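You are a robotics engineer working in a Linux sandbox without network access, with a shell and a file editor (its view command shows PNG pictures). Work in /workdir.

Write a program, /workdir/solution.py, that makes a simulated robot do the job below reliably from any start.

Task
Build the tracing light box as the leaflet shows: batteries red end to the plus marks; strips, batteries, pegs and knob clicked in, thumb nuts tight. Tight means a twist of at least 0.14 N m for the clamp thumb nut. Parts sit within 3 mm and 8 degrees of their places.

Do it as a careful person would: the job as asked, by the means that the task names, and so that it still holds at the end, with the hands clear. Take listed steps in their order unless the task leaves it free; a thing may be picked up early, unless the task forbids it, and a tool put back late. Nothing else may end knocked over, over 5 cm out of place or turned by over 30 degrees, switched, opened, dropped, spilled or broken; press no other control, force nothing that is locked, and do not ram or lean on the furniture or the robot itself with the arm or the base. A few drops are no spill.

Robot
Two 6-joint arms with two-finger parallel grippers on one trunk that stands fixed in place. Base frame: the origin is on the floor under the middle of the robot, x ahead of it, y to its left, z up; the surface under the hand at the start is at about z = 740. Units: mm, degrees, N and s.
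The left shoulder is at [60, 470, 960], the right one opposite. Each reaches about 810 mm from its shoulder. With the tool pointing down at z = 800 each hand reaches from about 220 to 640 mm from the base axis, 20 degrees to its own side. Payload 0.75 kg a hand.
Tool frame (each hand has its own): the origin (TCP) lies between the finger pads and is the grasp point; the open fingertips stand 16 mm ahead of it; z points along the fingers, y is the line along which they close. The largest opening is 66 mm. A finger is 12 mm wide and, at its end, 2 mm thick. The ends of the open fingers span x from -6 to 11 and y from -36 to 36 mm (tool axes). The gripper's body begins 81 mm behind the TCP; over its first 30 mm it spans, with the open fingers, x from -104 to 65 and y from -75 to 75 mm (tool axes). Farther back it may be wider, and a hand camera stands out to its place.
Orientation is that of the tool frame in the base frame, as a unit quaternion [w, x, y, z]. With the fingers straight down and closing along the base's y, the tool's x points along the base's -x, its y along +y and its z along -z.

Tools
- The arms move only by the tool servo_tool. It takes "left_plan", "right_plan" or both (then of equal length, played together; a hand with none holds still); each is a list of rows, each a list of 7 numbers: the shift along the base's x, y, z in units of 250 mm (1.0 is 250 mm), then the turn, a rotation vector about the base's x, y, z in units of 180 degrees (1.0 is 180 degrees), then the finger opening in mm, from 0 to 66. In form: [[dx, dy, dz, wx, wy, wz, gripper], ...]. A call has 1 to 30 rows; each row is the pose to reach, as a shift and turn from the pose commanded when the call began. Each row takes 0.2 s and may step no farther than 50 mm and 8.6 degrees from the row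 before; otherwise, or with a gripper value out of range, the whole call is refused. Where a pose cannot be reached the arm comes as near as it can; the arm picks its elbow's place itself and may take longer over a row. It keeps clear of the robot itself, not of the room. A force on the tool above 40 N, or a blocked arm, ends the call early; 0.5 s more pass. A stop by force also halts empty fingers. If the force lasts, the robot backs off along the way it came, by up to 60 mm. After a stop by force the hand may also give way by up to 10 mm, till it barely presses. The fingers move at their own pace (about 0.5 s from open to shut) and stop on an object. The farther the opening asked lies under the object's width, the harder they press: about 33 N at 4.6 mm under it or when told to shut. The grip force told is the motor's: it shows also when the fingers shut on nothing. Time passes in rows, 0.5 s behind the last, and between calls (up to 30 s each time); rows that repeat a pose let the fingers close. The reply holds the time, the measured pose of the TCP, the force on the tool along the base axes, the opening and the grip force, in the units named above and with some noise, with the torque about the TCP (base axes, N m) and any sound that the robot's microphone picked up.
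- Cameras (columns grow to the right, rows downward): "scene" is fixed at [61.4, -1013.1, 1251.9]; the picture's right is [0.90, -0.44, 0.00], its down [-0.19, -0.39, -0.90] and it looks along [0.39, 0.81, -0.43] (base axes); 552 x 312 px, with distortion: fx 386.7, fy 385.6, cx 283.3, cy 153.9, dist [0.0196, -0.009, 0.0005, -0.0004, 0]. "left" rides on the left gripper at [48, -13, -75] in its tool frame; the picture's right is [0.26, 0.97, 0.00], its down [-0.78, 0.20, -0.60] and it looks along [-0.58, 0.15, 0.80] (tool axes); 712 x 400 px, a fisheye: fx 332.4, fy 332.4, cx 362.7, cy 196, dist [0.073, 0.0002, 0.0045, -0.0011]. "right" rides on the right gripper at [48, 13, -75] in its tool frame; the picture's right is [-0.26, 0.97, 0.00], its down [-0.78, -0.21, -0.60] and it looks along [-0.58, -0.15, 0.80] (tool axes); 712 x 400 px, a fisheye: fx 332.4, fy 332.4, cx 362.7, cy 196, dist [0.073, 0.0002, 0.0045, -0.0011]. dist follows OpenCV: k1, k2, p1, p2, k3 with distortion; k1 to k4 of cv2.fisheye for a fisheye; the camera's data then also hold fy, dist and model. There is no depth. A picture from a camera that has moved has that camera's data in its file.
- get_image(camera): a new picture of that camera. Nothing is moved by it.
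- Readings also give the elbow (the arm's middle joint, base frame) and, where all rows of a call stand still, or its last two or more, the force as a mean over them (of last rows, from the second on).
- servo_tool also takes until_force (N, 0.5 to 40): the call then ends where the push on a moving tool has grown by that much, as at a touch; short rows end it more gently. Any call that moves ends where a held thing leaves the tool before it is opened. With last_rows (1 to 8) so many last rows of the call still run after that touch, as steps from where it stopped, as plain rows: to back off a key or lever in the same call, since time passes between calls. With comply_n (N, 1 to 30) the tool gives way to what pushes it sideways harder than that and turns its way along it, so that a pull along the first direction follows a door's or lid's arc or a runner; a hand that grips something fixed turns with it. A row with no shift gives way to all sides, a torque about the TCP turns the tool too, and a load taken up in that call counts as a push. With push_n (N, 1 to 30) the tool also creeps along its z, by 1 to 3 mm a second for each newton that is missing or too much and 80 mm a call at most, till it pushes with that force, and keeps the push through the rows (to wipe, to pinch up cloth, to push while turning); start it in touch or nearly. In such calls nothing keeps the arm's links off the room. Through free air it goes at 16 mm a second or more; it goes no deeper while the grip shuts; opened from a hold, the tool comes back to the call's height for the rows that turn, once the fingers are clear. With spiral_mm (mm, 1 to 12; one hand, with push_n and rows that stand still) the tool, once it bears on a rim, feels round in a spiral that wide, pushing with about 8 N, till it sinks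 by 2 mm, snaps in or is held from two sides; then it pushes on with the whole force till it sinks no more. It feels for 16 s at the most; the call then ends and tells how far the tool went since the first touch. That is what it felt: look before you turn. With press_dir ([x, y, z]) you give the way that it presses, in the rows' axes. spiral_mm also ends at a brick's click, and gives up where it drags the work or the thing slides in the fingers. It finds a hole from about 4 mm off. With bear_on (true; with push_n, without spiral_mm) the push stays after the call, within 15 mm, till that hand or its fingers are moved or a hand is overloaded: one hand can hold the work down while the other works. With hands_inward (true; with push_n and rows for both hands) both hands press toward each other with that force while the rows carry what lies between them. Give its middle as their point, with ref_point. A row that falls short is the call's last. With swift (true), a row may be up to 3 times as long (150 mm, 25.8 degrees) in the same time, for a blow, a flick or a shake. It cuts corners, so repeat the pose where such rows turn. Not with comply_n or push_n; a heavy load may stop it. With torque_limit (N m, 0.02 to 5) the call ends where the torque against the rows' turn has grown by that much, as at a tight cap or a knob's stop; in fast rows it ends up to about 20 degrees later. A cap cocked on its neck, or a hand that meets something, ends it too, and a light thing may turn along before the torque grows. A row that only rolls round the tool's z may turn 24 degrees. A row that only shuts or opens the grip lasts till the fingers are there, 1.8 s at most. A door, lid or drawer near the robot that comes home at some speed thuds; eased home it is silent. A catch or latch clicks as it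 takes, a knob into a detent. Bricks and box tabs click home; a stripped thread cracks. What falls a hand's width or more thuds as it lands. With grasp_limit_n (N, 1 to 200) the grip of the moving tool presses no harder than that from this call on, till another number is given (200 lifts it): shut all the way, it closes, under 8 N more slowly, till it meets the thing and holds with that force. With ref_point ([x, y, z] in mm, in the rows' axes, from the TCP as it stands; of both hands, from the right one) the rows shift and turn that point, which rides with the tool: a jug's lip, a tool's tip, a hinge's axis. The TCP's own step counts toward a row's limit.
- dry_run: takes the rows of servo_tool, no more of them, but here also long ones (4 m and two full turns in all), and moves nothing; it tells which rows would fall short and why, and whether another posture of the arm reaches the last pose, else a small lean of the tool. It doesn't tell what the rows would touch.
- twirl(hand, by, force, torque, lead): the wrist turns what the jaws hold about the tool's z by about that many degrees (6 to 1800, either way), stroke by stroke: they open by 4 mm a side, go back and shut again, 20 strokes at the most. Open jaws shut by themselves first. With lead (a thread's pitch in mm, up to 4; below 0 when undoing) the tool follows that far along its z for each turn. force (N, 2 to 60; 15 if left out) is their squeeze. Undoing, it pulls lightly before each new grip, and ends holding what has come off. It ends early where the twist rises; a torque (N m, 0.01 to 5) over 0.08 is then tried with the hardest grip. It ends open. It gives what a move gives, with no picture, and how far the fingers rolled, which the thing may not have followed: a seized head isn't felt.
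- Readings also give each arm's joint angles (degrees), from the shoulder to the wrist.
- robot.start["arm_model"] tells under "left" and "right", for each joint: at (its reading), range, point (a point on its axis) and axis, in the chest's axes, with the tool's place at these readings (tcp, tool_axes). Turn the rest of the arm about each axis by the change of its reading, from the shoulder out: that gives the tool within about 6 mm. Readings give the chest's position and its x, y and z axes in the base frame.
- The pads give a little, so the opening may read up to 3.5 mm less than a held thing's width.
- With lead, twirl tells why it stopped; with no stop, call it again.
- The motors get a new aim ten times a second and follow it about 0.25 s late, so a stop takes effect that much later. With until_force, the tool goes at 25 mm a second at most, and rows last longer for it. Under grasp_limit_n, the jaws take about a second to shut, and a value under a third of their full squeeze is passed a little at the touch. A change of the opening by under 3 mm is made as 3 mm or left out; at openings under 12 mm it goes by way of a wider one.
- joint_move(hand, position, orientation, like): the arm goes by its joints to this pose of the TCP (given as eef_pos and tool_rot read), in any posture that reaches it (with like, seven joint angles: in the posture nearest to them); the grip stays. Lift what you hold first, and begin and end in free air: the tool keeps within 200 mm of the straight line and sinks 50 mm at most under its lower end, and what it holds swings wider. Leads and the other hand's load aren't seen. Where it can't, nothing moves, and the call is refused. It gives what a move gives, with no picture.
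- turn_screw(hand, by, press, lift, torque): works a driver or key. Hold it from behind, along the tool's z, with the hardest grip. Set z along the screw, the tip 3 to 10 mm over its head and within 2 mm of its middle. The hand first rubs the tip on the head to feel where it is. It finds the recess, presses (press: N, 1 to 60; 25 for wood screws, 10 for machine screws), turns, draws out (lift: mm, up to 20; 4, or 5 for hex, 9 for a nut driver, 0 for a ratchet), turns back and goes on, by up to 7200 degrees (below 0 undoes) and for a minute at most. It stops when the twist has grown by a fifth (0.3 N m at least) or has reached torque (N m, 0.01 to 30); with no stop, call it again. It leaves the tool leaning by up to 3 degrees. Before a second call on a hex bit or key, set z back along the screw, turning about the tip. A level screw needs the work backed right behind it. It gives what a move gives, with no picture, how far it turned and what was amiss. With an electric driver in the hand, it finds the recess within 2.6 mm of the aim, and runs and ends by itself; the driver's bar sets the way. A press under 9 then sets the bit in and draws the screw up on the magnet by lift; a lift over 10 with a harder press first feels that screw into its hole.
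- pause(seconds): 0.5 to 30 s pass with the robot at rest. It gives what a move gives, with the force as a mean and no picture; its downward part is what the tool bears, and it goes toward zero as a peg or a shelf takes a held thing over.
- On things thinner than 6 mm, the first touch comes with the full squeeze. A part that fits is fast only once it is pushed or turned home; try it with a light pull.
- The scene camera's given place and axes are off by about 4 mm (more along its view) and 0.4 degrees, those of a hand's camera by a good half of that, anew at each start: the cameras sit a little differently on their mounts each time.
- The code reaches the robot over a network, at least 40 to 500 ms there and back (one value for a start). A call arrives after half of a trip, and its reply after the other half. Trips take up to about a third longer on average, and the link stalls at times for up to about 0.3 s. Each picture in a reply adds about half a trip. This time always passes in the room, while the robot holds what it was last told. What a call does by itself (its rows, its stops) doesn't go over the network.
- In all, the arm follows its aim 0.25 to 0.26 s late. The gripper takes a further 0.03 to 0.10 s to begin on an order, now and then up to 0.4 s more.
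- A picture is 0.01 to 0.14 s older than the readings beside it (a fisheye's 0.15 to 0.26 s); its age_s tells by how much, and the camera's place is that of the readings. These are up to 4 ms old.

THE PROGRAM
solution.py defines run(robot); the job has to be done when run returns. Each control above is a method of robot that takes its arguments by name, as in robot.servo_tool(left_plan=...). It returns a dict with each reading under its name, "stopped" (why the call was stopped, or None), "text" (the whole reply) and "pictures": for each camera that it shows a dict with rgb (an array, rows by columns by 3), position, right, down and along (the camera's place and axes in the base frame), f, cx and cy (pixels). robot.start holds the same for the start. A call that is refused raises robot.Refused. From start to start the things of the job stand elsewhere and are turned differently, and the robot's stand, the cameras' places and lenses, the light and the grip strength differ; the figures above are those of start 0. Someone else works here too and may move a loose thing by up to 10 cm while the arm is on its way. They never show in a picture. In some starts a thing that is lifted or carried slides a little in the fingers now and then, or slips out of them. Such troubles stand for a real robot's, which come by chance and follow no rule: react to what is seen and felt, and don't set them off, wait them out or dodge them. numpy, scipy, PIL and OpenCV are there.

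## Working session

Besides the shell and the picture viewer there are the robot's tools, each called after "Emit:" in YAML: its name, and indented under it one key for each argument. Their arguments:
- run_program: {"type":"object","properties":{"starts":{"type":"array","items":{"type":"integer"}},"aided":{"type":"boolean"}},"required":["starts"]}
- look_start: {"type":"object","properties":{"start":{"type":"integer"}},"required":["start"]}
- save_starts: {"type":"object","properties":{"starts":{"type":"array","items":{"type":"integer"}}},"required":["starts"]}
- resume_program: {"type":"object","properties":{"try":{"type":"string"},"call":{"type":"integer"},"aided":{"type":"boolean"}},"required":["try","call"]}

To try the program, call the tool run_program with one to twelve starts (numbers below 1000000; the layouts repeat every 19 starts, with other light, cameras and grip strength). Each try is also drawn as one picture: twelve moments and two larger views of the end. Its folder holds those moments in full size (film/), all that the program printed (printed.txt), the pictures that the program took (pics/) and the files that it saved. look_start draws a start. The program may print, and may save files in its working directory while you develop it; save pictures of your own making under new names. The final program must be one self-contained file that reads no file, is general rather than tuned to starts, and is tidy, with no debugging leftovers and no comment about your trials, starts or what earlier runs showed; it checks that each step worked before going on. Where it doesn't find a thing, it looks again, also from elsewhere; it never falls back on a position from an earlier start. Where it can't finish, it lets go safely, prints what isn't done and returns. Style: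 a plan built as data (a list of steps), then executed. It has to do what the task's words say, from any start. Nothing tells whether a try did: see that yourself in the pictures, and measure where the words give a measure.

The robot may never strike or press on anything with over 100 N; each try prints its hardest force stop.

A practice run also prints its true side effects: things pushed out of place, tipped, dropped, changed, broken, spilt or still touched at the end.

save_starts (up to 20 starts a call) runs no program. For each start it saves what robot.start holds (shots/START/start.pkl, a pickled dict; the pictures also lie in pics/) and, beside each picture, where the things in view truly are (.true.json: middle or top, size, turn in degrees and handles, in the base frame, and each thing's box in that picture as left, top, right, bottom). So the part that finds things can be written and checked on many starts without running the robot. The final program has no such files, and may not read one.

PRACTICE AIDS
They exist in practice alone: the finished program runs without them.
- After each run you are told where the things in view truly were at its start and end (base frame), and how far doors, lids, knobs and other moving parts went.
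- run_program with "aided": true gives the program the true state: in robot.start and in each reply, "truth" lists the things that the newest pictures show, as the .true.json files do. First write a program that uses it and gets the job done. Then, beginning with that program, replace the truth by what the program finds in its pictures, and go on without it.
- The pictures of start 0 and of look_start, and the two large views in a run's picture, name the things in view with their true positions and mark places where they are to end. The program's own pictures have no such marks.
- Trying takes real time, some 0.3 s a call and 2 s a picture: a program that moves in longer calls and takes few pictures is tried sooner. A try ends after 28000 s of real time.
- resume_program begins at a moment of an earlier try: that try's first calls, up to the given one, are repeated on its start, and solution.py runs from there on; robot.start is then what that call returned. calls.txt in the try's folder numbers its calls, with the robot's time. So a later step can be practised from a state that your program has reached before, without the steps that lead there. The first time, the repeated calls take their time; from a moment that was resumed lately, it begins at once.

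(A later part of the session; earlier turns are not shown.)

```bash
cd /workdir; (OMP_NUM_THREADS=1 timeout 1500 ./py /tmp/t28.py 3 037_77 50 > /tmp/s1.txt 2>&1 &); (OMP_NUM_THREADS=1 timeout 1500 ./py /tmp/t28.py 4 037_109 50 > /tmp/s2.txt 2>&1 &) ; cat build.py; cat src/a_base.py src/b_shape.py src/c_arm.py
```

```text
import glob,sys,re
def source(strip=False):
    s='\n\n'.join(open(f).read().rstrip()+'\n' for f in sorted(glob.glob('/workdir/src/*.py')))
    return re.sub(r'(?m)^ *trace\(.*\n','',s) if strip else s
if __name__=='__main__':
    # build.py final | build.py LAST [RUN STEP]
    a=sys.argv[1:]
    if a[0]=='final': s=source(True)
    else:
        s=source()+f'\n\nSTEPS={[k for p in a[0].split(",") for k in range(int(p.split("-")[0]),int(p.split("-")[-1])+1)]}\nRESUME={(a[1],int(a[2])) if len(a)>2 else None}\n'+open('/workdir/dev/trace.py').read()
        if len(a)>2:
            import pickle; print('resume at call',pickle.load(open(f'/workdir/runs/{a[1]}/ck{a[2]}.pkl','rb'))['n'])
    open('/workdir/solution.py','w').write(s)
    compile(s,'solution.py','exec')
import itertools
from contextlib import suppress
from copy import copy
from dataclasses import dataclass, field, replace
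from functools import cache

import cv2
import numpy as np
from scipy import ndimage
from scipy.spatial import ConvexHull
from scipy.spatial.transform import Rotation

# ----------------------------------------------------------------------------------------------
# Rigid motions (4 x 4 matrices; mm and degrees)
# ----------------------------------------------------------------------------------------------

X, Y, Z = np.eye(3)
COMPASS = np.array([(np.cos(a), np.sin(a), 0) for a in np.arange(8) * np.pi / 4])


class Trouble(Exception):
    """A step did not work out."""


def norm(v):
    return float(np.linalg.norm(v))


def ramp(value, zero, one):
    return np.clip((value - zero) / (one - zero), 0, 1)


def unit(v):
    v = np.asarray(v, float)
    return v / np.maximum(np.linalg.norm(v, axis=-1, keepdims=True), 1e-12)


def rot(axis, degrees):
    return turn_matrix(unit(axis) * degrees)


def turn_matrix(vector):
    return cv2.Rodrigues(np.radians(np.asarray(vector, float)))[0]


def turn_vector(matrix):
    return np.degrees(Rotation.from_matrix(matrix[:3, :3]).as_rotvec())


def pose(place=(0, 0, 0), axes=np.eye(3)):
    T = np.eye(4)
    T[:3, :3], T[:3, 3] = axes, place
    return T


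def inv(T):
    return pose(-T[:3, :3].T @ T[:3, 3], T[:3, :3].T)


def apply(T, points):
    return np.asarray(points, float) @ T[:3, :3].T + T[:3, 3]


def moved(T, step):
    """T shifted by step[:3] and turned about its own origin by step[3:], in the outer axes."""
    return pose(T[:3, 3] + step[:3], turn_matrix(step[3:]) @ T[:3, :3])


def shifted(T, shift):
    return pose(shift) @ T


def swung(T, centre, degrees):
    """T turned about the vertical through a point."""
    return pose(centre, rot(Z, degrees)) @ pose(-centre) @ T


def gap(A, B):
    """The step that takes A to B."""
    return np.r_[B[:3, 3] - A[:3, 3], turn_vector(B[:3, :3] @ A[:3, :3].T)]


def angle(a, b):
    return float(np.degrees(np.arccos(np.clip(unit(a) @ unit(b), -1, 1))))


def heading(v):
    return float(np.degrees(np.arctan2(v[1], v[0])))


def frame(z, x):
    """Axes with the given z, and with x as near to the given one as can be."""
    z = unit(z)
    y = unit(np.cross(z, x))
    return np.column_stack([np.cross(y, z), y, z])
# ----------------------------------------------------------------------------------------------
# Shapes made of blocks and rods
# ----------------------------------------------------------------------------------------------

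COLOURS = dict(mat=(95, 145, 120), wood=(225, 175, 115), table=(240, 215, 165), white=(240, 240, 238),
               black=(48, 48, 52), steel=(165, 160, 155), brass=(185, 155, 50), blue=(60, 100, 200),
               red=(185, 35, 35), orange=(230, 120, 50), grey=(130, 130, 136), led=(240, 220, 70),
               hole=(14, 14, 14), alloy=(205, 207, 210))
PAINT = {name: i for i, name in enumerate(COLOURS)}
PALETTE = np.array(list(COLOURS.values()), float)


def block(xs, ys, zs, paint, axes=np.eye(3)):
    ends = np.array([xs, ys, zs], float)
    return False, ends.mean(1), np.abs(ends[:, 1] - ends[:, 0]) / 2, axes, PAINT[paint]


def rod(x, y, zs, radius, paint):
    return True, np.array([x, y, np.mean(zs)]), np.array([radius, radius, abs(zs[1] - zs[0]) / 2]), np.eye(3), PAINT[paint]


def span(middle, width):
    return middle - width / 2, middle + width / 2


class Shape:
    """Solids in a frame of their own, with points on their edges and on their skin."""

    def __init__(self, solids, step=1.5):
        self.solids = solids
        self.round, self.middle, self.half, self.axes, self.paint = (np.array(a) for a in zip(*solids))
        marks = []
        for k, (is_round, _, half, _, _) in enumerate(solids):
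            if is_round:
                a = np.linspace(0, 2 * np.pi, max(12, int(2 * np.pi * half[0] / min(step, 1.0))), endpoint=False)
                for end in (-1, 1):
                    marks += [(k, np.cos(t), np.sin(t), end, -np.sin(t), np.cos(t), 0) for t in a]
                continue
            for i in np.flatnonzero(half > 0.7):
                count = int(np.clip(2 * half[i] / step, 1, 260))
                for s, t in itertools.product((-1, 1), repeat=2):
                    marks += [(k, *np.roll([u, s, t], i), *np.eye(3)[i])
                              for u in (np.arange(count) + 0.5) / count * 2 - 1]
        self.marks = np.array(marks)
        rims = self.marks[self.round[self.marks[:, 0].astype(int)]]
        marks = np.vstack([self.marks] + [rims * (1, 1, 1, f, 1, 1, 1) for f in (0.2, 0.6)])
        skin = self.points(marks[:, 0].astype(int), marks[:, 1:4])
        self.low, self.high = skin.min(0), skin.max(0)
        self.size = float(np.linalg.norm(skin, axis=1).max())
        self.skin = skin[np.unique(np.round(skin / max(2.5, self.size / 20)), axis=0, return_index=True)[1]]

    def edges(self, eye):
        """Solid, scaled place and direction of points on the edges and outlines seen from eye."""
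        marks = [self.marks]
        for k in np.flatnonzero(self.round & (self.half[:, 2] > 1.2)):
            e = (eye - self.middle[k]) @ self.axes[k]
            if np.hypot(e[0], e[1]) > 1.2 * self.half[k, 0]:
                spread = np.arccos(self.half[k, 0] / np.hypot(e[0], e[1]))
                count = int(2 * self.half[k, 2])
                for a in np.arctan2(e[1], e[0]) + np.array([-spread, spread]):
                    marks.append([(k, np.cos(a), np.sin(a), u, 0, 0, 1)
                                  for u in (np.arange(count) + 0.5) / count * 2 - 1])
        marks = np.vstack(marks)
        k = marks[:, 0].astype(int)
        return k, marks[:, 1:4], np.einsum("nij,nj->ni", self.axes[k], marks[:, 4:])

    def points(self, k, scaled):
        return self.middle[k] + np.einsum("nij,nj->ni", self.axes[k], scaled * self.half[k])


def joined(bodies):
    """One shape of several at their poses."""
    return Shape([(is_round, apply(T, middle), half, T[:3, :3] @ axes, paint)
                  for shape, T in bodies for is_round, middle, half, axes, paint in shape.solids])


class Scene:
    """Shapes at their poses, for rays and distances."""

    def __init__(self, bodies):
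        self.first = np.cumsum([0] + [len(shape.round) for shape, _ in bodies])
        self.body = np.repeat(np.arange(len(bodies)), np.diff(self.first))
        self.round = np.concatenate([shape.round for shape, _ in bodies])
        self.half = np.concatenate([shape.half for shape, _ in bodies])
        self.paint = np.concatenate([shape.paint for shape, _ in bodies])
        self.middle = np.concatenate([apply(T, shape.middle) for shape, T in bodies])
        self.axes = np.concatenate([T[:3, :3] @ shape.axes for shape, T in bodies])
        self.radius = np.linalg.norm(self.half, axis=1)
        self.extent = np.einsum("kij,kj->ki", np.abs(self.axes), self.half)

    def cast(self, eye, rays):
        """Depth, solid (-1 for none) and surface normal where the rays first hit."""
        to = self.middle - eye
        ray, k = np.nonzero((to * to).sum(1) - (rays @ to.T) ** 2 < self.radius ** 2)
        o = np.einsum("ki,kij->kj", -to, self.axes)[k]
        d = np.einsum("ni,nij->nj", rays[ray], self.axes[k]) + 1e-12
        t = np.stack([(-self.half[k] - o) / d, (self.half[k] - o) / d])
        near, far = t.min(0), t.max(0)
        is_round = self.round[k]
        a, b = (d[:, :2] ** 2).sum(1), (o[:, :2] * d[:, :2]).sum(1)
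        root = b * b - a * ((o[:, :2] ** 2).sum(1) - self.half[k, 0] ** 2)
        near[is_round, 0] = np.where(root > 0, (-b - np.sqrt(np.abs(root))) / a, np.inf)[is_round]
        far[is_round, 0] = ((-b + np.sqrt(np.abs(root))) / a)[is_round]
        near[is_round, 1], far[is_round, 1] = -np.inf, np.inf
        enter = near.max(1)
        hits = np.flatnonzero((enter < far.min(1)) & (enter > 0))
        hits = hits[np.argsort(-enter[hits])]
        face = near[hits].argmax(1)
        local = -np.sign(d[hits]) * np.eye(3)[face]
        wall = is_round[hits] & (face == 0)
        local[wall] = unit((o + d * np.minimum(enter, 1e6)[:, None])[hits][wall] * (1, 1, 0))
        depth, solid, normal = np.full(len(rays), 1e6), np.full(len(rays), -1), np.tile(Z, (len(rays), 1))
        depth[ray[hits]], solid[ray[hits]] = enter[hits], k[hits]
        normal[ray[hits]] = np.einsum("nij,nj->ni", self.axes[k[hits]], local)
        return depth, solid, normal

    def looks(self, solid, normal):
        """The colours expected of those hits."""
        paint = np.where(solid < 0, PAINT["table"], self.paint[solid])
        return paint, PALETTE[paint] * (0.72 + 0.28 * np.maximum(normal[:, 2:], -0.5))

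    def distance(self, points, within=25.0):
        """Each point's distance to the nearest solid (negative inside), capped at within."""
        low, high = self.middle - self.extent - within, self.middle + self.extent + within
        near = np.flatnonzero(((low < points.max(0)) & (high > points.min(0))).all(1))
        boxed = [(points[:, axis, None] > low[near, axis]) & (points[:, axis, None] < high[near, axis]) for axis in range(3)]
        i, k = np.nonzero(boxed[0] & boxed[1] & boxed[2])
        k = near[k]
        local = np.einsum("ni,nij->nj", points[i] - self.middle[k], self.axes[k])
        out = np.abs(local) - self.half[k]
        is_round = self.round[k]
        out[is_round, 0] = (np.hypot(local[:, 0], local[:, 1]) - self.half[k, 0])[is_round]
        out[is_round, 1] = -1e3
        result = np.full(len(points), within, float)
        np.minimum.at(result, i, np.linalg.norm(np.maximum(out, 0), axis=1) + np.minimum(out.max(1), 0))
        return result
# ----------------------------------------------------------------------------------------------
# The arms and the grippers
# ----------------------------------------------------------------------------------------------

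SIDE = dict(left=-1, right=1)
UPPER_ARM, FOREARM, WRIST_TO_TCP = np.array([59.55, 0, 300]), 300.0, 199.8
JOINT_LOW = np.array([-175, -104, 11.3, -175, -105, -175])
JOINT_HIGH = np.array([175, 70, 152, 175, 126, 175])
TRUNK = Shape([block((-100, 170), (-800, 800), (500, 950), "black")], 100)
DOWN = np.diag([-1.0, 1.0, -1.0])
TIP = np.array([3.8, 0, 16])
CAMERA_PLACE, CAMERA_VIEW = np.array([48, 0, -75.4]), np.array([-0.585, 0, 0.811])
FINGER_EDGES = np.array([[(-1.0, 0, 16), (-21, 5.44, -40)], [(-1, 0, 15.75), (8, 0.15, 16.2)],
                         [(8.58, 2.1, 16), (17.94, 21.47, -30)]])


def shoulder(side):
    return np.array([60.0, -470.0 * SIDE[side], 960.0])


def links(side, joints):
    """Tool pose, elbow, wrist and the six joint axes for these joint angles."""
    s = SIDE[side]
    waist = rot(Z, s * joints[0])
    upper = waist @ rot(Y, joints[1])
    fore = upper @ rot(Y, joints[2])
    rolled = fore @ rot(Z, s * joints[3])
    tool = rolled @ rot(Y, joints[4]) @ rot(Z, s * joints[5])
    elbow = shoulder(side) + upper @ UPPER_ARM
    wrist = elbow + FOREARM * fore[:, 2]
    axes = np.array([s * Z, waist[:, 1], waist[:, 1], s * fore[:, 2], rolled[:, 1], s * tool[:, 2]])
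    return pose(wrist + WRIST_TO_TCP * tool[:, 2], tool), elbow, wrist, axes


def jacobian(side, joints):
    """The tool's step (mm, degrees) for one degree of each joint."""
    tool, elbow, wrist, axes = links(side, joints)
    pivots = np.array([shoulder(side), shoulder(side), elbow, wrist, wrist, wrist])
    return np.vstack([np.radians(np.cross(axes, tool[:3, 3] - pivots)).T, axes.T])


def postures(side, tools):
    """For tool poses: the joint angles with the elbow up, and the distance from the shoulder to the wrist."""
    s, upper = SIDE[side], norm(UPPER_ARM)
    w = tools[..., :3, 3] - WRIST_TO_TCP * tools[..., :3, 2] - shoulder(side)
    stretch = np.linalg.norm(w, axis=-1)
    bend = np.arccos(np.clip((stretch ** 2 - upper ** 2 - FOREARM ** 2) / (2 * upper * FOREARM), -1, 1))
    waist, crank = np.arctan2(w[..., 1], w[..., 0]), np.arctan2(UPPER_ARM[0], UPPER_ARM[2])
    lean = np.arctan2(np.hypot(w[..., 0], w[..., 1]), w[..., 2]) - np.arctan2(FOREARM * np.sin(bend), upper + FOREARM * np.cos(bend))
    cw, sw, cl, sl = (f(a)[..., None] for a in (waist, lean + bend) for f in (np.cos, np.sin))
    ahead, across, up = cw * tools[..., 0, :3] + sw * tools[..., 1, :3], cw * tools[..., 1, :3] - sw * tools[..., 0, :3], tools[..., 2, :3]
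    under, along = cl * ahead - sl * up, sl * ahead + cl * up
    return np.degrees(np.stack([s * waist, lean - crank, bend + crank, s * np.arctan2(across[..., 2], under[..., 2]),
                                np.arccos(np.clip(along[..., 2], -1, 1)), s * np.arctan2(along[..., 1], -along[..., 0])], -1)), stretch


def camera_mount(side):
    s = SIDE[side]
    axes = np.array([[-0.256 * s, -0.7756, -0.577], [0.9667, -0.2052 * s, -0.153 * s], [0, -0.597, 0.8022]])
    u, _, v = np.linalg.svd(axes)
    return pose((48, 12.7 * s, -75.4), u @ v)


def finger_rings(depths):
    """The corners of the finger on the tool's +y side, when shut, at these distances behind its tip."""
    d = np.asarray(depths, float)[:, None]
    back, front, inner, outer = -1 - 0.357 * d, 8.6 + 0.205 * d, 0.097 * d, np.minimum(2.1 + 0.42 * d, 25.5)
    return np.stack([np.c_[x, y, 16 - d] for x, y in ((back, inner), (front, inner), (front, outer), (back, outer))], 1)


def knuckle():
    a = np.radians(np.arange(-90, 91, 15))
    return np.array([(x, y, z) for x, z in zip(19.5 + 11 * np.cos(a), -52 + 11 * np.sin(a)) for y in (6, 12, 19, 25.5)])


def both_fingers(points, opening):
    one = points.reshape(-1, 3) + (0, opening / 2, 0)
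    return one, one * (1, -1, 1)


def finger_mask(picture, mount, opening):
    """Where the picture is free of the hand's own fingers."""
    base = np.array([(x, y, z) for x in np.linspace(-25, 22, 9) for y in (6, 17, 29) for z in (-50, -60, -68, -75)])
    mask = np.zeros(picture.rgb.shape[:2], np.uint8)
    for piece in (finger_rings(np.linspace(0, 30, 6)), finger_rings(np.linspace(30, 66, 6)), knuckle(), base):
        for points in both_fingers(piece, opening):
            cv2.fillConvexPoly(mask, cv2.convexHull(np.round(picture.pixel(apply(inv(mount), points))).astype(np.int32)), 1)
    return cv2.dilate(mask, np.ones((7, 7), np.uint8)) == 0


def skin(xs, ys, zs, step=9.0):
    axes = [np.linspace(a, b, int(abs(b - a) / step) + 2) for a, b in (xs, ys, zs)]
    return np.array([p for p in itertools.product(*axes) if any(v in ends for v, ends in zip(p, (xs, ys, zs)))])


def _finger_skin():
    rings = finger_rings([0, 2, 4, 6.5, 9, 12, 16, 21, 27, 34, 42, 51, 60, 70])
    sides = [rings + (np.roll(rings, -1, 1) - rings) * u for u in (0, 0.25, 0.5, 0.75)]
    return np.vstack([np.reshape(sides, (-1, 3)), knuckle()[::3]])


FINGER_SKIN = _finger_skin()
BODY_SKIN = np.vstack([skin((-32, 24), (-75, 75), (-81, -115)), skin((-28, 28), (-26, 26), (-115, -215), 16),
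                       skin((-104, -50), (-24, 24), (-105, -155), 12), skin((42, 65), (-24, 24), (-73, -97))])
BODY_CORNERS = BODY_SKIN[ConvexHull(BODY_SKIN).vertices]
BODY_MARGIN = 4.0


def hand_room(scene, tool, opening, within=25.0):
    """How near the gripper comes to the scene at a tool pose; its body counts as a little larger."""
    fingers = np.vstack(both_fingers(FINGER_SKIN, opening))
    return min(scene.distance(apply(tool, fingers), within).min(),
               scene.distance(apply(tool, BODY_SKIN), within + BODY_MARGIN).min() - BODY_MARGIN)
```

```bash
cd /workdir; cat src/f_rig.py src/g_arm.py
```

```text
# ----------------------------------------------------------------------------------------------
# What is known of the robot's errors and of its place at the board
# ----------------------------------------------------------------------------------------------

class Calibration:
    """A Kalman filter. For each arm: joint offsets, joint play and camera mount; then the base's pose."""

    OFFSET = np.array([1.0, 1.0, 1.0, 2.2, 2.2, 2.2])
    PLAY = np.array([0.08, 0.05, 0.05, 0.15, 0.12, 0.15])
    MOUNT = np.array([2.0, 2.0, 2.0, 0.2, 0.2, 0.2])
    BASE = np.array([15.0, 15.0, 5.0, 0.05, 0.05, 3.0])
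    FIRST = dict(left=0, right=18)

    def __init__(self):
        self.base = pose((0, 0, -749))
        self.state = np.zeros(42)
        self.spread = np.diag(np.r_[np.tile(np.r_[self.OFFSET, self.PLAY, self.MOUNT], 2), self.BASE] ** 2)

    def offsets(self, side, state=None):
        own = (self.state if state is None else state)[self.FIRST[side]:]
        return own[:6] + own[6:12]

    def mount(self, side, state=None):
        return moved(camera_mount(side), (self.state if state is None else state)[self.FIRST[side] + 12:][:6])

    def base_pose(self, state=None):
        return moved(HERE, (self.state if state is None else state)[36:]) @ self.base

    def tool(self, side, joints, told, state=None):
        """The tool's pose at the board, from its joint angles and its pose as told."""
        bent = links(side, joints + self.offsets(side, state))[0] @ inv(links(side, joints)[0])
        return self.base_pose(state) @ bent @ told

    def camera(self, side, joints, told, state=None):
        return self.tool(side, joints, told, state) @ self.mount(side, state)

    def board_slopes(self, side, joints, told):
        """How the board seems to step in a picture for a change of each entry of the state."""
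        here = self.camera(side, joints, told)
        slopes = np.zeros((6, 42))
        for k in np.r_[self.FIRST[side]:self.FIRST[side] + 18, 36:42]:
            there = self.camera(side, joints, told, self.state + 1e-3 * np.eye(42)[k])
            slopes[:, k] = gap(HERE, here @ inv(there)) / 1e-3
        return slopes

    def learn(self, slopes, step, information):
        """Takes in a step that was fitted with this filter's own spread as its prior."""
        gain = self.spread @ slopes.T
        prior = slopes @ gain
        self.state = self.state + gain @ np.linalg.solve(prior, step)
        self.spread = self.spread - gain @ np.linalg.solve(np.eye(6) + information @ prior, information) @ gain.T
        self.spread = (self.spread + self.spread.T) / 2

    def arm_moved(self, side, change):
        """The play in the joints is the less known the farther they have turned."""
        own = self.FIRST[side] + 6 + np.arange(6)
        kept = np.ones(42)
        kept[own] = np.exp(-(np.abs(change) + 0.2 * np.abs(change).max()) / 8)
        self.state *= kept
        self.spread *= np.outer(kept, kept)
        self.spread[own, own] += self.PLAY ** 2 * (1 - kept[own] ** 2)

    def forget_board(self):
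        """From now on the board is known only as well as its mat gives it."""
        self.state[36:], self.spread[36:], self.spread[:, 36:] = 0, 0, 0
        self.spread[36:, 36:] = np.diag(self.BASE ** 2)

    def board_moved(self, by, degrees):
        self.spread[36:, 36:] += np.diag(np.array([by, by, 0, 0, 0, degrees]) ** 2)


def is_mat(rgb):
    r, g, b = np.moveaxis(rgb, -1, 0)
    return (g > 1.1 * r + 3) & (g > 1.02 * b) & (g > 45)


def rough_board(pictures):
    """The board's pose in the pictures' frame to a few centimetres, from where they show the green mat."""
    cell, size = 6, 260
    votes, seen = np.zeros((size, size), np.float32), np.zeros((size, size), np.float32)
    centre = np.mean([p.pose[:2, 3] for p in pictures], 0)
    ground = np.dstack([*np.meshgrid(*[(np.arange(size) - size / 2) * cell] * 2), np.zeros((size, size))])
    ground[..., :2] += centre
    for picture in pictures:
        pixels = picture.project(ground)
        shown = picture.shows(pixels) & (np.linalg.norm(ground - picture.pose[:3, 3], axis=2) < 2.5 * picture.pose[2, 3])
        votes += shown * np.where(is_mat(picture.colours(pixels)), 1.0, -0.6)
        seen += shown
    best = (0.0, None)
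    for yaw in range(-24, 25, 3):
        x, y, _ = np.moveaxis((ground - np.r_[centre, 0])[50:-50, 50:-50] @ rot(Z, yaw), -1, 0)
        mat = (x > MAT_X[0]) & (x < MAT_X[1]) & (y > MAT_Y[0]) & (y < MAT_Y[1])
        template = (mat & ~((np.abs(x) < 85) & (y > -180) & (y < 95))).astype(np.float32)
        _, score, _, at = cv2.minMaxLoc(cv2.matchTemplate(votes / np.maximum(seen, 1), template, cv2.TM_CCORR))
        if score > best[0]:
            best = score, pose(np.r_[centre + (np.array(at) - 50) * cell, 0], rot(Z, yaw))
    return best[1] if best[0] > 300 else None


def finger_step(picture, mount, opening, spread):
    """The step of the camera's mount that lays the fingers' edges on those in the picture, with its information."""
    along = [np.linspace(0.04, 0.85, 22), np.linspace(0.2, 0.8, 8), np.linspace(0.04, 0.85, 22)]
    points = np.vstack([a + (b - a) * u[:, None] for (a, b), u in zip(FINGER_EDGES, along)])
    runs = np.repeat(unit(FINGER_EDGES[:, 1] - FINGER_EDGES[:, 0]), [len(u) for u in along], axis=0)
    ahead, inner = (np.vstack(both_fingers(p, opening)) for p in (points + 0.3 * runs, np.tile((3, 3, 3), (len(points), 1))))
    points = np.vstack(both_fingers(points, opening))
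    step, information = np.zeros(6), np.zeros((6, 6))
    for reach in (18, 9, 4, 2):
        def pixels_at(where, change):
            return picture.pixel(apply(inv(moved(mount, step + change)), where))
        pixels = pixels_at(points, 0)
        normal = unit(pixels_at(ahead, 0) - pixels)[:, ::-1] * (1, -1)
        normal *= np.sign(((pixels - pixels_at(inner, 0)) * normal).sum(1))[:, None]
        steps = np.arange(-reach - 2, reach + 2.1, 0.25)
        grey = picture.colours(pixels[:, None] + steps[:, None] * normal[:, None]).mean(2).clip(1) + 60
        rise = np.log(grey[:, 8:] / grey[:, :-8]) * (grey[:, :-8] < 190)
        near = np.exp(-0.5 * ((np.arange(rise.shape[1]) - rise.argmax(1)[:, None]) / 5) ** 2)
        share = near * np.maximum(grey[:, 8:] - grey[:, :-8], 0) ** 2
        offset = (share * steps[4:-4]).sum(1) / (share.sum(1) + 1e-9)
        slopes = np.column_stack([((pixels_at(points, 0.01 * e) - pixels) * normal).sum(1) / 0.01 for e in np.eye(6)])
        change, information, like = settle(slopes, offset[:, None], 1.0 * (rise.max(1) > 0.2)[:, None], np.linalg.inv(spread),
                                           -step, np.zeros((1, 6)), np.geomspace(reach / 1.5, 0.8, 6))
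        step = step + change
    return (step, information) if like.mean() > 0.55 else None
# ----------------------------------------------------------------------------------------------
# Moving a soft arm
# ----------------------------------------------------------------------------------------------

STIFFNESS = np.array([3700.0, 3900.0, 3600.0, 1000.0, 1000.0, 1000.0])   # N mm for a degree
ROW_UNITS = np.array([250, 250, 250, 180, 180, 180])
REACH, LEAST_PITCH, OPEN, EMPTY = 603.0, 6.0, 66.0, 2.0


def give(side, joints):
    """By how many degrees each joint sags under the arm's weight, and how far friction holds it back."""
    tool, elbow, wrist, axes = links(side, joints)
    hand = wrist + 100 * tool[:3, 2]

    def torque(joint, pivot, at):
        return axes[joint] @ np.cross(at - pivot, -Z)
    sag = np.array([0, 0.00245 * torque(1, shoulder(side), hand), 0.0019 * torque(2, elbow, hand),
                    0.005 * torque(3, wrist, hand), 0.005 * torque(4, wrist, hand), 0])
    return sag, np.array([0.31, 0.12, 0.26, 0.15, 0.12, 0.15]) + np.array([0, 0.5, 0.25, 0.2, 0.2, 0]) * np.abs(sag)


def eased(count):
    u = np.arange(1, count + 1) / count
    return u * u * (3 - 2 * u)


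class Arm:
    """One arm. Poses are those of the tool at the board; joint angles are as the arm reads them."""

    def __init__(self, robot, calibration, side):
        self.robot, self.calibration, self.side = robot, calibration, side
        self.joints, self.command, self.anchored, self.held, self.hold = None, None, False, None, None
        self.shunned = {}    # for a kind of part, the added cost of grips that have failed
        self.clicked = False
        self.halt = ""       # the reply to the last move, if that was cut short
        self.cast = np.ones(3)
        self.take(robot.start)
        self.jaws = min(OPEN, round(self.opening))

    def take(self, reply):
        def read(name):
            return reply[f"{self.side}_{name}"]
        joints = np.delete(np.array(read("joint angles"), float), 2)
        if self.joints is not None:
            self.calibration.arm_moved(self.side, joints - self.joints)
        self.joints, self.opening, self.reply = joints, read("opening"), reply
        self.told = pose(read("eef_pos"), Rotation.from_quat(np.roll(read("tool_rot"), -1)).as_matrix())
        self.wrench = np.r_[read("contact_force"), read("ft_torque")]
        self.listen(reply)

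    def listen(self, reply):
        sounds = " ".join(line for line in reply["text"].splitlines() if "heard" in line)
        self.clicked |= "snap" in sounds or "click" in sounds

    @property
    def tool(self):
        return self.calibration.tool(self.side, self.joints, self.told)

    def tool_at(self, joints):
        return self.calibration.base_pose() @ links(self.side, joints + self.calibration.offsets(self.side))[0]

    def leeway(self, tools):
        """For tool poses: the joint angles, and the mm or degrees that they leave to the nearest limit."""
        offsets = self.calibration.offsets(self.side)
        joints, stretch = postures(self.side, inv(self.calibration.base_pose()) @ tools)
        joints = joints - offsets
        spare = np.minimum(joints - JOINT_LOW, JOINT_HIGH - joints).min(-1)
        return joints, np.minimum(np.minimum(spare, joints[..., 4] - LEAST_PITCH), np.minimum(REACH - stretch, 1.5 * (joints[..., 2] - 20)))

    def solve(self, tool, spare=4.0):
        """The joint angles for a tool pose, or None where the arm cannot take it."""
        joints, leeway = self.leeway(tool)
        return joints if leeway > spare else None

    def exact_joints(self):
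        """The joint angles, more finely than they are read."""
        slopes = jacobian(self.side, self.joints)[:3, :3]
        miss = self.told[:3, 3] - links(self.side, self.joints)[0][:3, 3]
        return self.joints + np.r_[np.linalg.solve(slopes.T @ slopes + 4 * np.eye(3), slopes.T @ miss), 0, 0, 0]

    def bend(self, joints, force, at=None):
        """How far the motors' aim must lie beyond these angles for the tool to press with a force at a point."""
        torque = np.cross(np.zeros(3) if at is None else at - self.tool_at(joints)[:3, 3], force)
        to_base = self.calibration.base_pose()[:3, :3]
        return np.r_[np.degrees(np.asarray(force, float) @ to_base), torque @ to_base] @ jacobian(self.side, joints) / STIFFNESS

    def aim(self, joints, way=0):
        """What the motors must be told for the arm to come to these angles, each joint moving its way."""
        sag, band = give(self.side, joints)
        return joints - sag + way * band

    def anchor(self):
        """Gives the motors a known aim at which the arm stays where it is."""
        self.command = self.aim(self.exact_joints())
        tool = links(self.side, self.command)[0]
        try:
            self.take(self.robot.joint_move(hand=self.side, position=tool[:3, 3].tolist(),
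                                            orientation=np.roll(Rotation.from_matrix(tool[:3, :3]).as_quat(), 1).tolist(),
                                            like=np.insert(self.command, 2, 0).tolist()))
            self.anchored = True
        except self.robot.Refused:
            self.anchored = False

    def send(self, aims, jaws=None, **options):
        """Plays aims for the motors, a row each or more; tells whether they all ran."""
        jaws = np.broadcast_to(self.jaws if jaws is None else jaws, len(aims))
        rows, last = [], self.command
        for aim, width in zip(aims, jaws):
            step = gap(links(self.side, last)[0], links(self.side, aim)[0])
            count = int(max(norm(step[:3]) / 44, norm(step[3:]) / 7.8) / (3 if options.get("swift") else 1)) + 1
            rows += [(last + (aim - last) * (k + 1) / count, float(width)) for k in range(count)]
            last = aim
        for first in range(0, len(rows), 30):
            part, start = rows[first:first + 30], links(self.side, self.command)[0]
            plan = [(gap(start, links(self.side, aim)[0]) / ROW_UNITS).tolist() + [width] for aim, width in part]
            self.take(self.robot.servo_tool(**{self.side + "_plan": plan}, **options))
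            self.command, self.jaws = part[-1]
            text = self.reply["text"]
            self.halt = text if self.reply["stopped"] or "out of reach" in text else ""
            if self.halt:
                self.anchor()
            if self.held and self.jaws == 0 and self.opening < EMPTY:
                raise Trouble(f"the {self.held.name} slipped out of the fingers")
            if self.halt:
                return False
        return True

    def leading(self, path, start):
        """The aims that take the arm along a path of joint angles, and the way in which each joint arrives."""
        aims, last, way = [], start, np.zeros(6)
        for joints in path:
            moving = np.abs(joints - last) > 0.025
            way, last = np.where(moving, np.sign(joints - last), way), np.where(moving, joints, last)
            aims.append(self.aim(joints, way))
        return aims, way

    def follow(self, path, jaws=None, **options):
        """Goes along a path of joint angles and comes to rest at its end; tells whether nothing stopped it."""
        aims, way = self.leading(path, self.exact_joints())
        return self.send(aims + [aims[-1]] * 2 + [self.aim(path[-1], 0.3 * way)], jaws, **options)

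    def sweep(self, corners, speed=30.0):
        """Joint angles along straight lines in joint space, about speed mm a row, easing in and out."""
        corners = np.array([self.exact_joints(), *corners])
        lengths = [max(norm(jacobian(self.side, (a + b) / 2)[:3] @ (b - a)), 4 * np.abs(b - a).max(), 1e-6)
                   for a, b in zip(corners, corners[1:])]
        marks = np.r_[0, np.cumsum(lengths)]
        at = eased(int(marks[-1] / speed) + 2) * marks[-1]
        return np.column_stack([np.interp(at, marks, column) for column in corners.T])

    def line(self, start, end, count):
        """Joint angles along a straight line of the tool; None where that leaves the arm's reach."""
        path = [self.solve(moved(start, gap(start, end) * u), -3.5) for u in eased(count)]
        return None if any(joints is None for joints in path) else np.array(path)

    def glide(self, end, speed=8.0, jaws=None):
        """Moves the tool in a straight line, about speed mm a row."""
        step = gap(self.tool, end)
        path = self.line(self.tool, end, int(max(norm(step[:3]), 2.5 * norm(step[3:])) / speed) + 2)
        if path is None:
            raise Trouble("a place is out of reach")
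        return self.follow(path, jaws)

    def miss(self, tool):
        """From the fingertips to where they are in this tool pose."""
        return apply(tool, TIP) - apply(self.tool, TIP)

    def relax(self):
        """Lets the arm stop pressing on whatever it touches."""
        self.send([self.aim(self.exact_joints())] * 2)

    def rock(self, tool, radius, rows, force=0.0, at=None):
        """Circles the tool about a pose, in circles that die down, and presses down with a force at a point."""
        k = np.arange(1, rows + 1)
        radii = radius * np.minimum(np.minimum(4 * k / rows, 1), 2.4 * (1 - k / rows))
        circles = radii[:, None] * np.c_[np.cos(0.9 * k), np.sin(0.9 * k), 0 * k]
        path = self.leeway(np.array([shifted(tool, shift) for shift in circles]))[0]
        aims = self.leading(path, self.exact_joints())[0] + [self.aim(path[-1])] * 2
        return self.send(np.array(aims) + self.bend(path[-1], -force * Z, at=at))

    def set_jaws(self, width, **options):
        self.send([self.command] * 2, width, **options)
```

```bash
cd /workdir; cat src/d_see.py
```

```text
# ----------------------------------------------------------------------------------------------
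# Pictures, and fitting shapes to the edges in them
# ----------------------------------------------------------------------------------------------

MAT_HUE = np.array([0.77, 1, 0.885])


def colour_cast(rgb):
    """A camera's colour cast, judged by the green mat; None if it sees too little of that."""
    pixels = cv2.blur(rgb, (5, 5))[::3, ::3].reshape(-1, 3).astype(float)
    r, g, b = pixels.T
    mat = (r + b < 1.8 * g) & (r < 0.93 * g) & (g > 60) & (g < 230)
    return np.median(pixels[mat] / g[mat, None], axis=0) / MAT_HUE if mat.sum() > 1500 else None


def balanced(rgb, cast):
    """A picture without its colour cast; what is burnt out stays white."""
    image = cv2.GaussianBlur(rgb.astype(np.float32), (0, 0), 0.7)
    share = ramp(image.min(2, keepdims=True), 252, 200)
    return np.minimum(image * (1 + share * (1 / cast - 1)), 255).astype(np.float32)


class Picture:
    """One fisheye picture. self.pose is the camera's pose as best known."""

    def __init__(self, data, cast):
        self.rgb = np.asarray(data["rgb"])
        own = colour_cast(self.rgb)
        self.cast = cast if own is None else own
        self.image = balanced(self.rgb, self.cast)
        self.focal = np.array([data["f"], data.get("fy", data["f"])], float)
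        self.centre = np.array([data["cx"], data["cy"]], float)
        self.lens = np.array(data["dist"], float)
        u, _, v = np.linalg.svd(np.column_stack([data["right"], data["down"], data["along"]]))
        self.told = pose(data["position"], u @ v)
        self.pose = self.told
        self.free = np.ones(self.rgb.shape[:2], bool)
        self.paints, self.reading, self.registered = None, None, False

    def _bend(self, theta):
        t, k = theta * theta, self.lens
        return 1 + t * (k[0] + t * (k[1] + t * (k[2] + t * k[3])))

    def pixel(self, q):
        """Pixels of points given in the camera's frame."""
        r = np.hypot(q[..., 0], q[..., 1]) + 1e-12
        theta = np.minimum(np.arctan2(r, q[..., 2]), 1.7)
        return q[..., :2] * (theta * self._bend(theta) / r)[..., None] * self.focal + self.centre

    def project(self, points):
        return self.pixel((np.asarray(points, float) - self.pose[:3, 3]) @ self.pose[:3, :3])

    def rays(self, pixels):
        m = (np.asarray(pixels, float) - self.centre) / self.focal
        theta = r = np.linalg.norm(m, axis=-1) + 1e-12
        for _ in range(6):
            theta = r / self._bend(theta)
        return np.concatenate([m * (np.sin(theta) / r)[..., None], np.cos(theta)[..., None]], -1) @ self.pose[:3, :3].T

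    def on_level(self, pixels, height):
        rays = self.rays(pixels)
        return self.pose[:3, 3] + rays * ((height - self.pose[2, 3]) / np.minimum(rays[..., 2], -1e-3))[..., None]

    def shows(self, pixels, border=2):
        """Whether the pixels lie in the picture and not on the hand's own fingers."""
        rows, columns = self.free.shape
        u, v = np.round(pixels[..., 0]).astype(int), np.round(pixels[..., 1]).astype(int)
        inside = (u >= border) & (u < columns - border) & (v >= border) & (v < rows - border)
        return inside & self.free[np.clip(v, 0, rows - 1), np.clip(u, 0, columns - 1)]

    def colours(self, pixels):
        pixels = np.asarray(pixels, np.float32)
        if not pixels.size:
            return np.zeros(pixels.shape[:-1] + (3,))
        grid = pixels.reshape(len(pixels), -1, 2)
        found = cv2.remap(self.image, grid[..., 0], grid[..., 1], cv2.INTER_CUBIC, borderMode=cv2.BORDER_REPLICATE)
        return found.reshape(pixels.shape[:-1] + (3,))


class Edges:
    """Points on the visible edges of one body of a scene, and the edges found near each in a picture."""

    PEAKS = 4

    def __init__(self, picture, bodies, index, reach, lines=None, spacing=4):
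        self.picture = picture
        shape, T = bodies[index]
        scene, eye = Scene(bodies), picture.pose[:3, 3]
        solid, scaled, tangent = shape.edges(apply(inv(T), eye))
        local = shape.points(solid, scaled)
        if lines is not None:
            local, tangent = np.vstack([local, lines[0]]), np.vstack([tangent, lines[1]])
            solid, scaled = np.r_[solid, np.full(len(lines[0]), -1)], np.vstack([scaled, lines[0]])
        points = apply(T, local)
        pixels = picture.project(points)
        keep = np.flatnonzero(picture.shows(pixels))
        run = picture.project(points[keep] + 0.2 * tangent[keep] @ T[:3, :3].T) - pixels[keep]
        normal = unit(run)[:, ::-1] * (1, -1)
        cell = np.c_[pixels[keep] // spacing, solid[keep], np.round(normal * 1.5)].astype(np.int64)
        first = np.unique(cell @ (1, 1000, 10 ** 6, 10 ** 10, 10 ** 11), return_index=True)[1]
        keep, normal = keep[first], normal[first]
        points, pixels, solid = points[keep], pixels[keep], solid[keep]
        line = solid < 0
        distance = np.linalg.norm(points - eye, axis=1)
        sides = []
        for side in (-1, 1):
            depth, hit, facing = scene.cast(eye, picture.rays(pixels + side * normal * np.where(line, 3, 1.3)[:, None]))
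            sides.append((depth, hit, *scene.looks(hit, facing)))
        (_, hit0, paint0, colour0), (_, hit1, paint1, colour1) = sides
        own = solid + scene.first[index]
        hidden = scene.cast(eye, unit(points - eye))[0] < distance - 0.6
        change = colour1 - colour0
        strong = np.linalg.norm(change, axis=1) > 28
        shiny = (paint0 == PAINT["steel"]) | (paint1 == PAINT["steel"])
        step_edge = ((hit0 == own) | (hit1 == own)) & strong & ~shiny
        good = ~hidden & np.where(line, (paint0 == PAINT["mat"]) & (paint1 == PAINT["mat"]), step_edge)
        self.local, self.solid, self.scaled = local[keep][good], solid[good], scaled[keep][good]
        self.pixels, self.normal, self.line = pixels[good], normal[good], line[good]
        self.crease = (paint0 == paint1)[good] & ~self.line
        self._search(colour0[good], colour1[good], reach)

    def _search(self, before, after, reach):
        steps = np.arange(-reach - 3, reach + 3.01, 0.5)
        pixels = self.pixels[:, None] + steps[:, None] * self.normal[:, None]
        seen = self.picture.colours(pixels)
        change = seen[:, 7:-3] - seen[:, 3:-7]
        size = np.linalg.norm(change, axis=2)
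        level = seen[:, 5:-5].mean(2) + 25
        along = np.einsum("nsc,nc->ns", change, unit(after - before))
        hue = [np.linalg.norm(chroma(found) - chroma(wanted)[:, None], axis=2)
               for found, wanted in ((seen[:, :-10], before), (seen[:, 10:], after))]
        tinted = np.linalg.norm(chroma(after) - chroma(before), axis=1) > 0.15
        turned = tinted[:, None] & (np.einsum("nsc,nc->ns", chroma(seen[:, 10:]) - chroma(seen[:, :-10]),
                                              unit(chroma(after) - chroma(before))) > 0.08)
        response = np.where(turned | self.crease[:, None], size, np.maximum(along, 0))
        quality = np.minimum(response / level / 0.22, 1) * np.exp(-(hue[0] ** 2 + hue[1] ** 2) / 0.1)
        quality[self.crease] *= 0.6
        grey = seen.mean(2)
        ridge = grey[:, 5:-5] - (grey[:, :-10] + grey[:, 10:]) / 2
        lopsided = np.abs(grey[:, :-10] - grey[:, 10:])
        response[self.line] = ridge[self.line]
        quality[self.line] = (np.clip((ridge - 0.5 * lopsided) / level / 0.035, 0, 1)
                              * np.exp(-(hue[0] ** 2 + hue[1] ** 2) / 0.05))[self.line]
        quality *= self.picture.shows(pixels[:, 5:-5])
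        left, middle, right = response[:, :-2], response[:, 1:-1], response[:, 2:]
        wide = ndimage.maximum_filter1d(response, 7, axis=1)[:, 1:-1]
        score = np.where(middle >= wide, quality[:, 1:-1], 0)
        offset = steps[6:-6] + 0.25 * np.clip((left - right) / np.minimum(left - 2 * middle + right, -1e-6), -1, 1)
        best = np.argsort(-score, axis=1)[:, :self.PEAKS]
        self.offset, self.quality = np.take_along_axis(offset, best, 1), np.take_along_axis(score, best, 1)

    def across(self, T):
        """How far across the edge each point moves when the body has the pose T."""
        return ((self.picture.project(apply(T, self.local)) - self.pixels) * self.normal).sum(1)

    def slopes(self, T):
        here = self.across(T)
        return np.column_stack([(self.across(moved(T, 0.01 * e)) - here) / 0.01 for e in np.eye(6)])


def chroma(rgb):
    return (rgb + 12) / (rgb + 12).sum(-1, keepdims=True) * np.sqrt(3)


def settle(slopes, offset, quality, stiffness, pull, starts, scales):
    """From each start, the step that best lays the points on found edges; the best of them, with its information."""
    x = starts
    for scale in scales:
        miss = offset - (x @ slopes.T)[..., None]
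        like = quality * np.exp(-0.5 * (miss / scale) ** 2)
        share = like / (like.sum(2, keepdims=True) + 0.15)
        weight = share.sum(2) / (scale ** 2 * 3)
        aim = (share * offset).sum(2) / (scale ** 2 * 3)
        information = (slopes.T * weight[:, None]) @ slopes
        x = np.linalg.solve(information + stiffness, (aim @ slopes + stiffness @ pull)[..., None])[..., 0]
    miss = offset - (x @ slopes.T)[..., None]
    like = (quality * np.exp(-0.5 * (miss / max(scales[-1], 0.9)) ** 2)).max(2)
    best = np.argmax(like.sum(1) - 0.5 * np.einsum("ki,ij,kj->k", x - pull, stiffness, x - pull))
    return x[best], information[best], like[best]


@dataclass
class Fit:
    pose: np.ndarray
    match: float
    count: int
    information: np.ndarray
    edges: list = field(default_factory=list)


def fit_body(views, shape, guess, spread, reaches=(10, 4), lines=None, tries=24):
    """Fits a shape to views, each a picture with the other bodies in it. spread: the guess's 6 x 6 covariance."""
    stiffness, T = np.linalg.inv(spread), guess
    chance = np.random.default_rng(0)
    fit = Fit(guess, 0.0, 0, np.zeros((6, 6)))
    for n, reach in enumerate(reaches):
        found = [Edges(picture, [(shape, T)] + others, 0, reach, lines, 4 if reach < 12 else 7)
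                 for picture, others in views]
        if sum(len(e.local) for e in found) < 8:
            return Fit(guess, 0.0, 0, np.zeros((6, 6)))
        starts = np.zeros((1, 6))
        if n == 0:
            starts = np.vstack([starts, chance.multivariate_normal(np.zeros(6), spread, tries)])
        scales = np.r_[np.geomspace(max(reach / 3, 1.2), 1.0, 6), 0.7, 0.6]
        step, information, like = settle(np.vstack([e.slopes(T) for e in found]), np.vstack([e.offset for e in found]),
                                         np.vstack([e.quality for e in found]), stiffness, gap(T, guess), starts, scales)
        T = moved(T, step)
        fit = Fit(T, float(like.mean()), len(like), information, found)
    return fit
```

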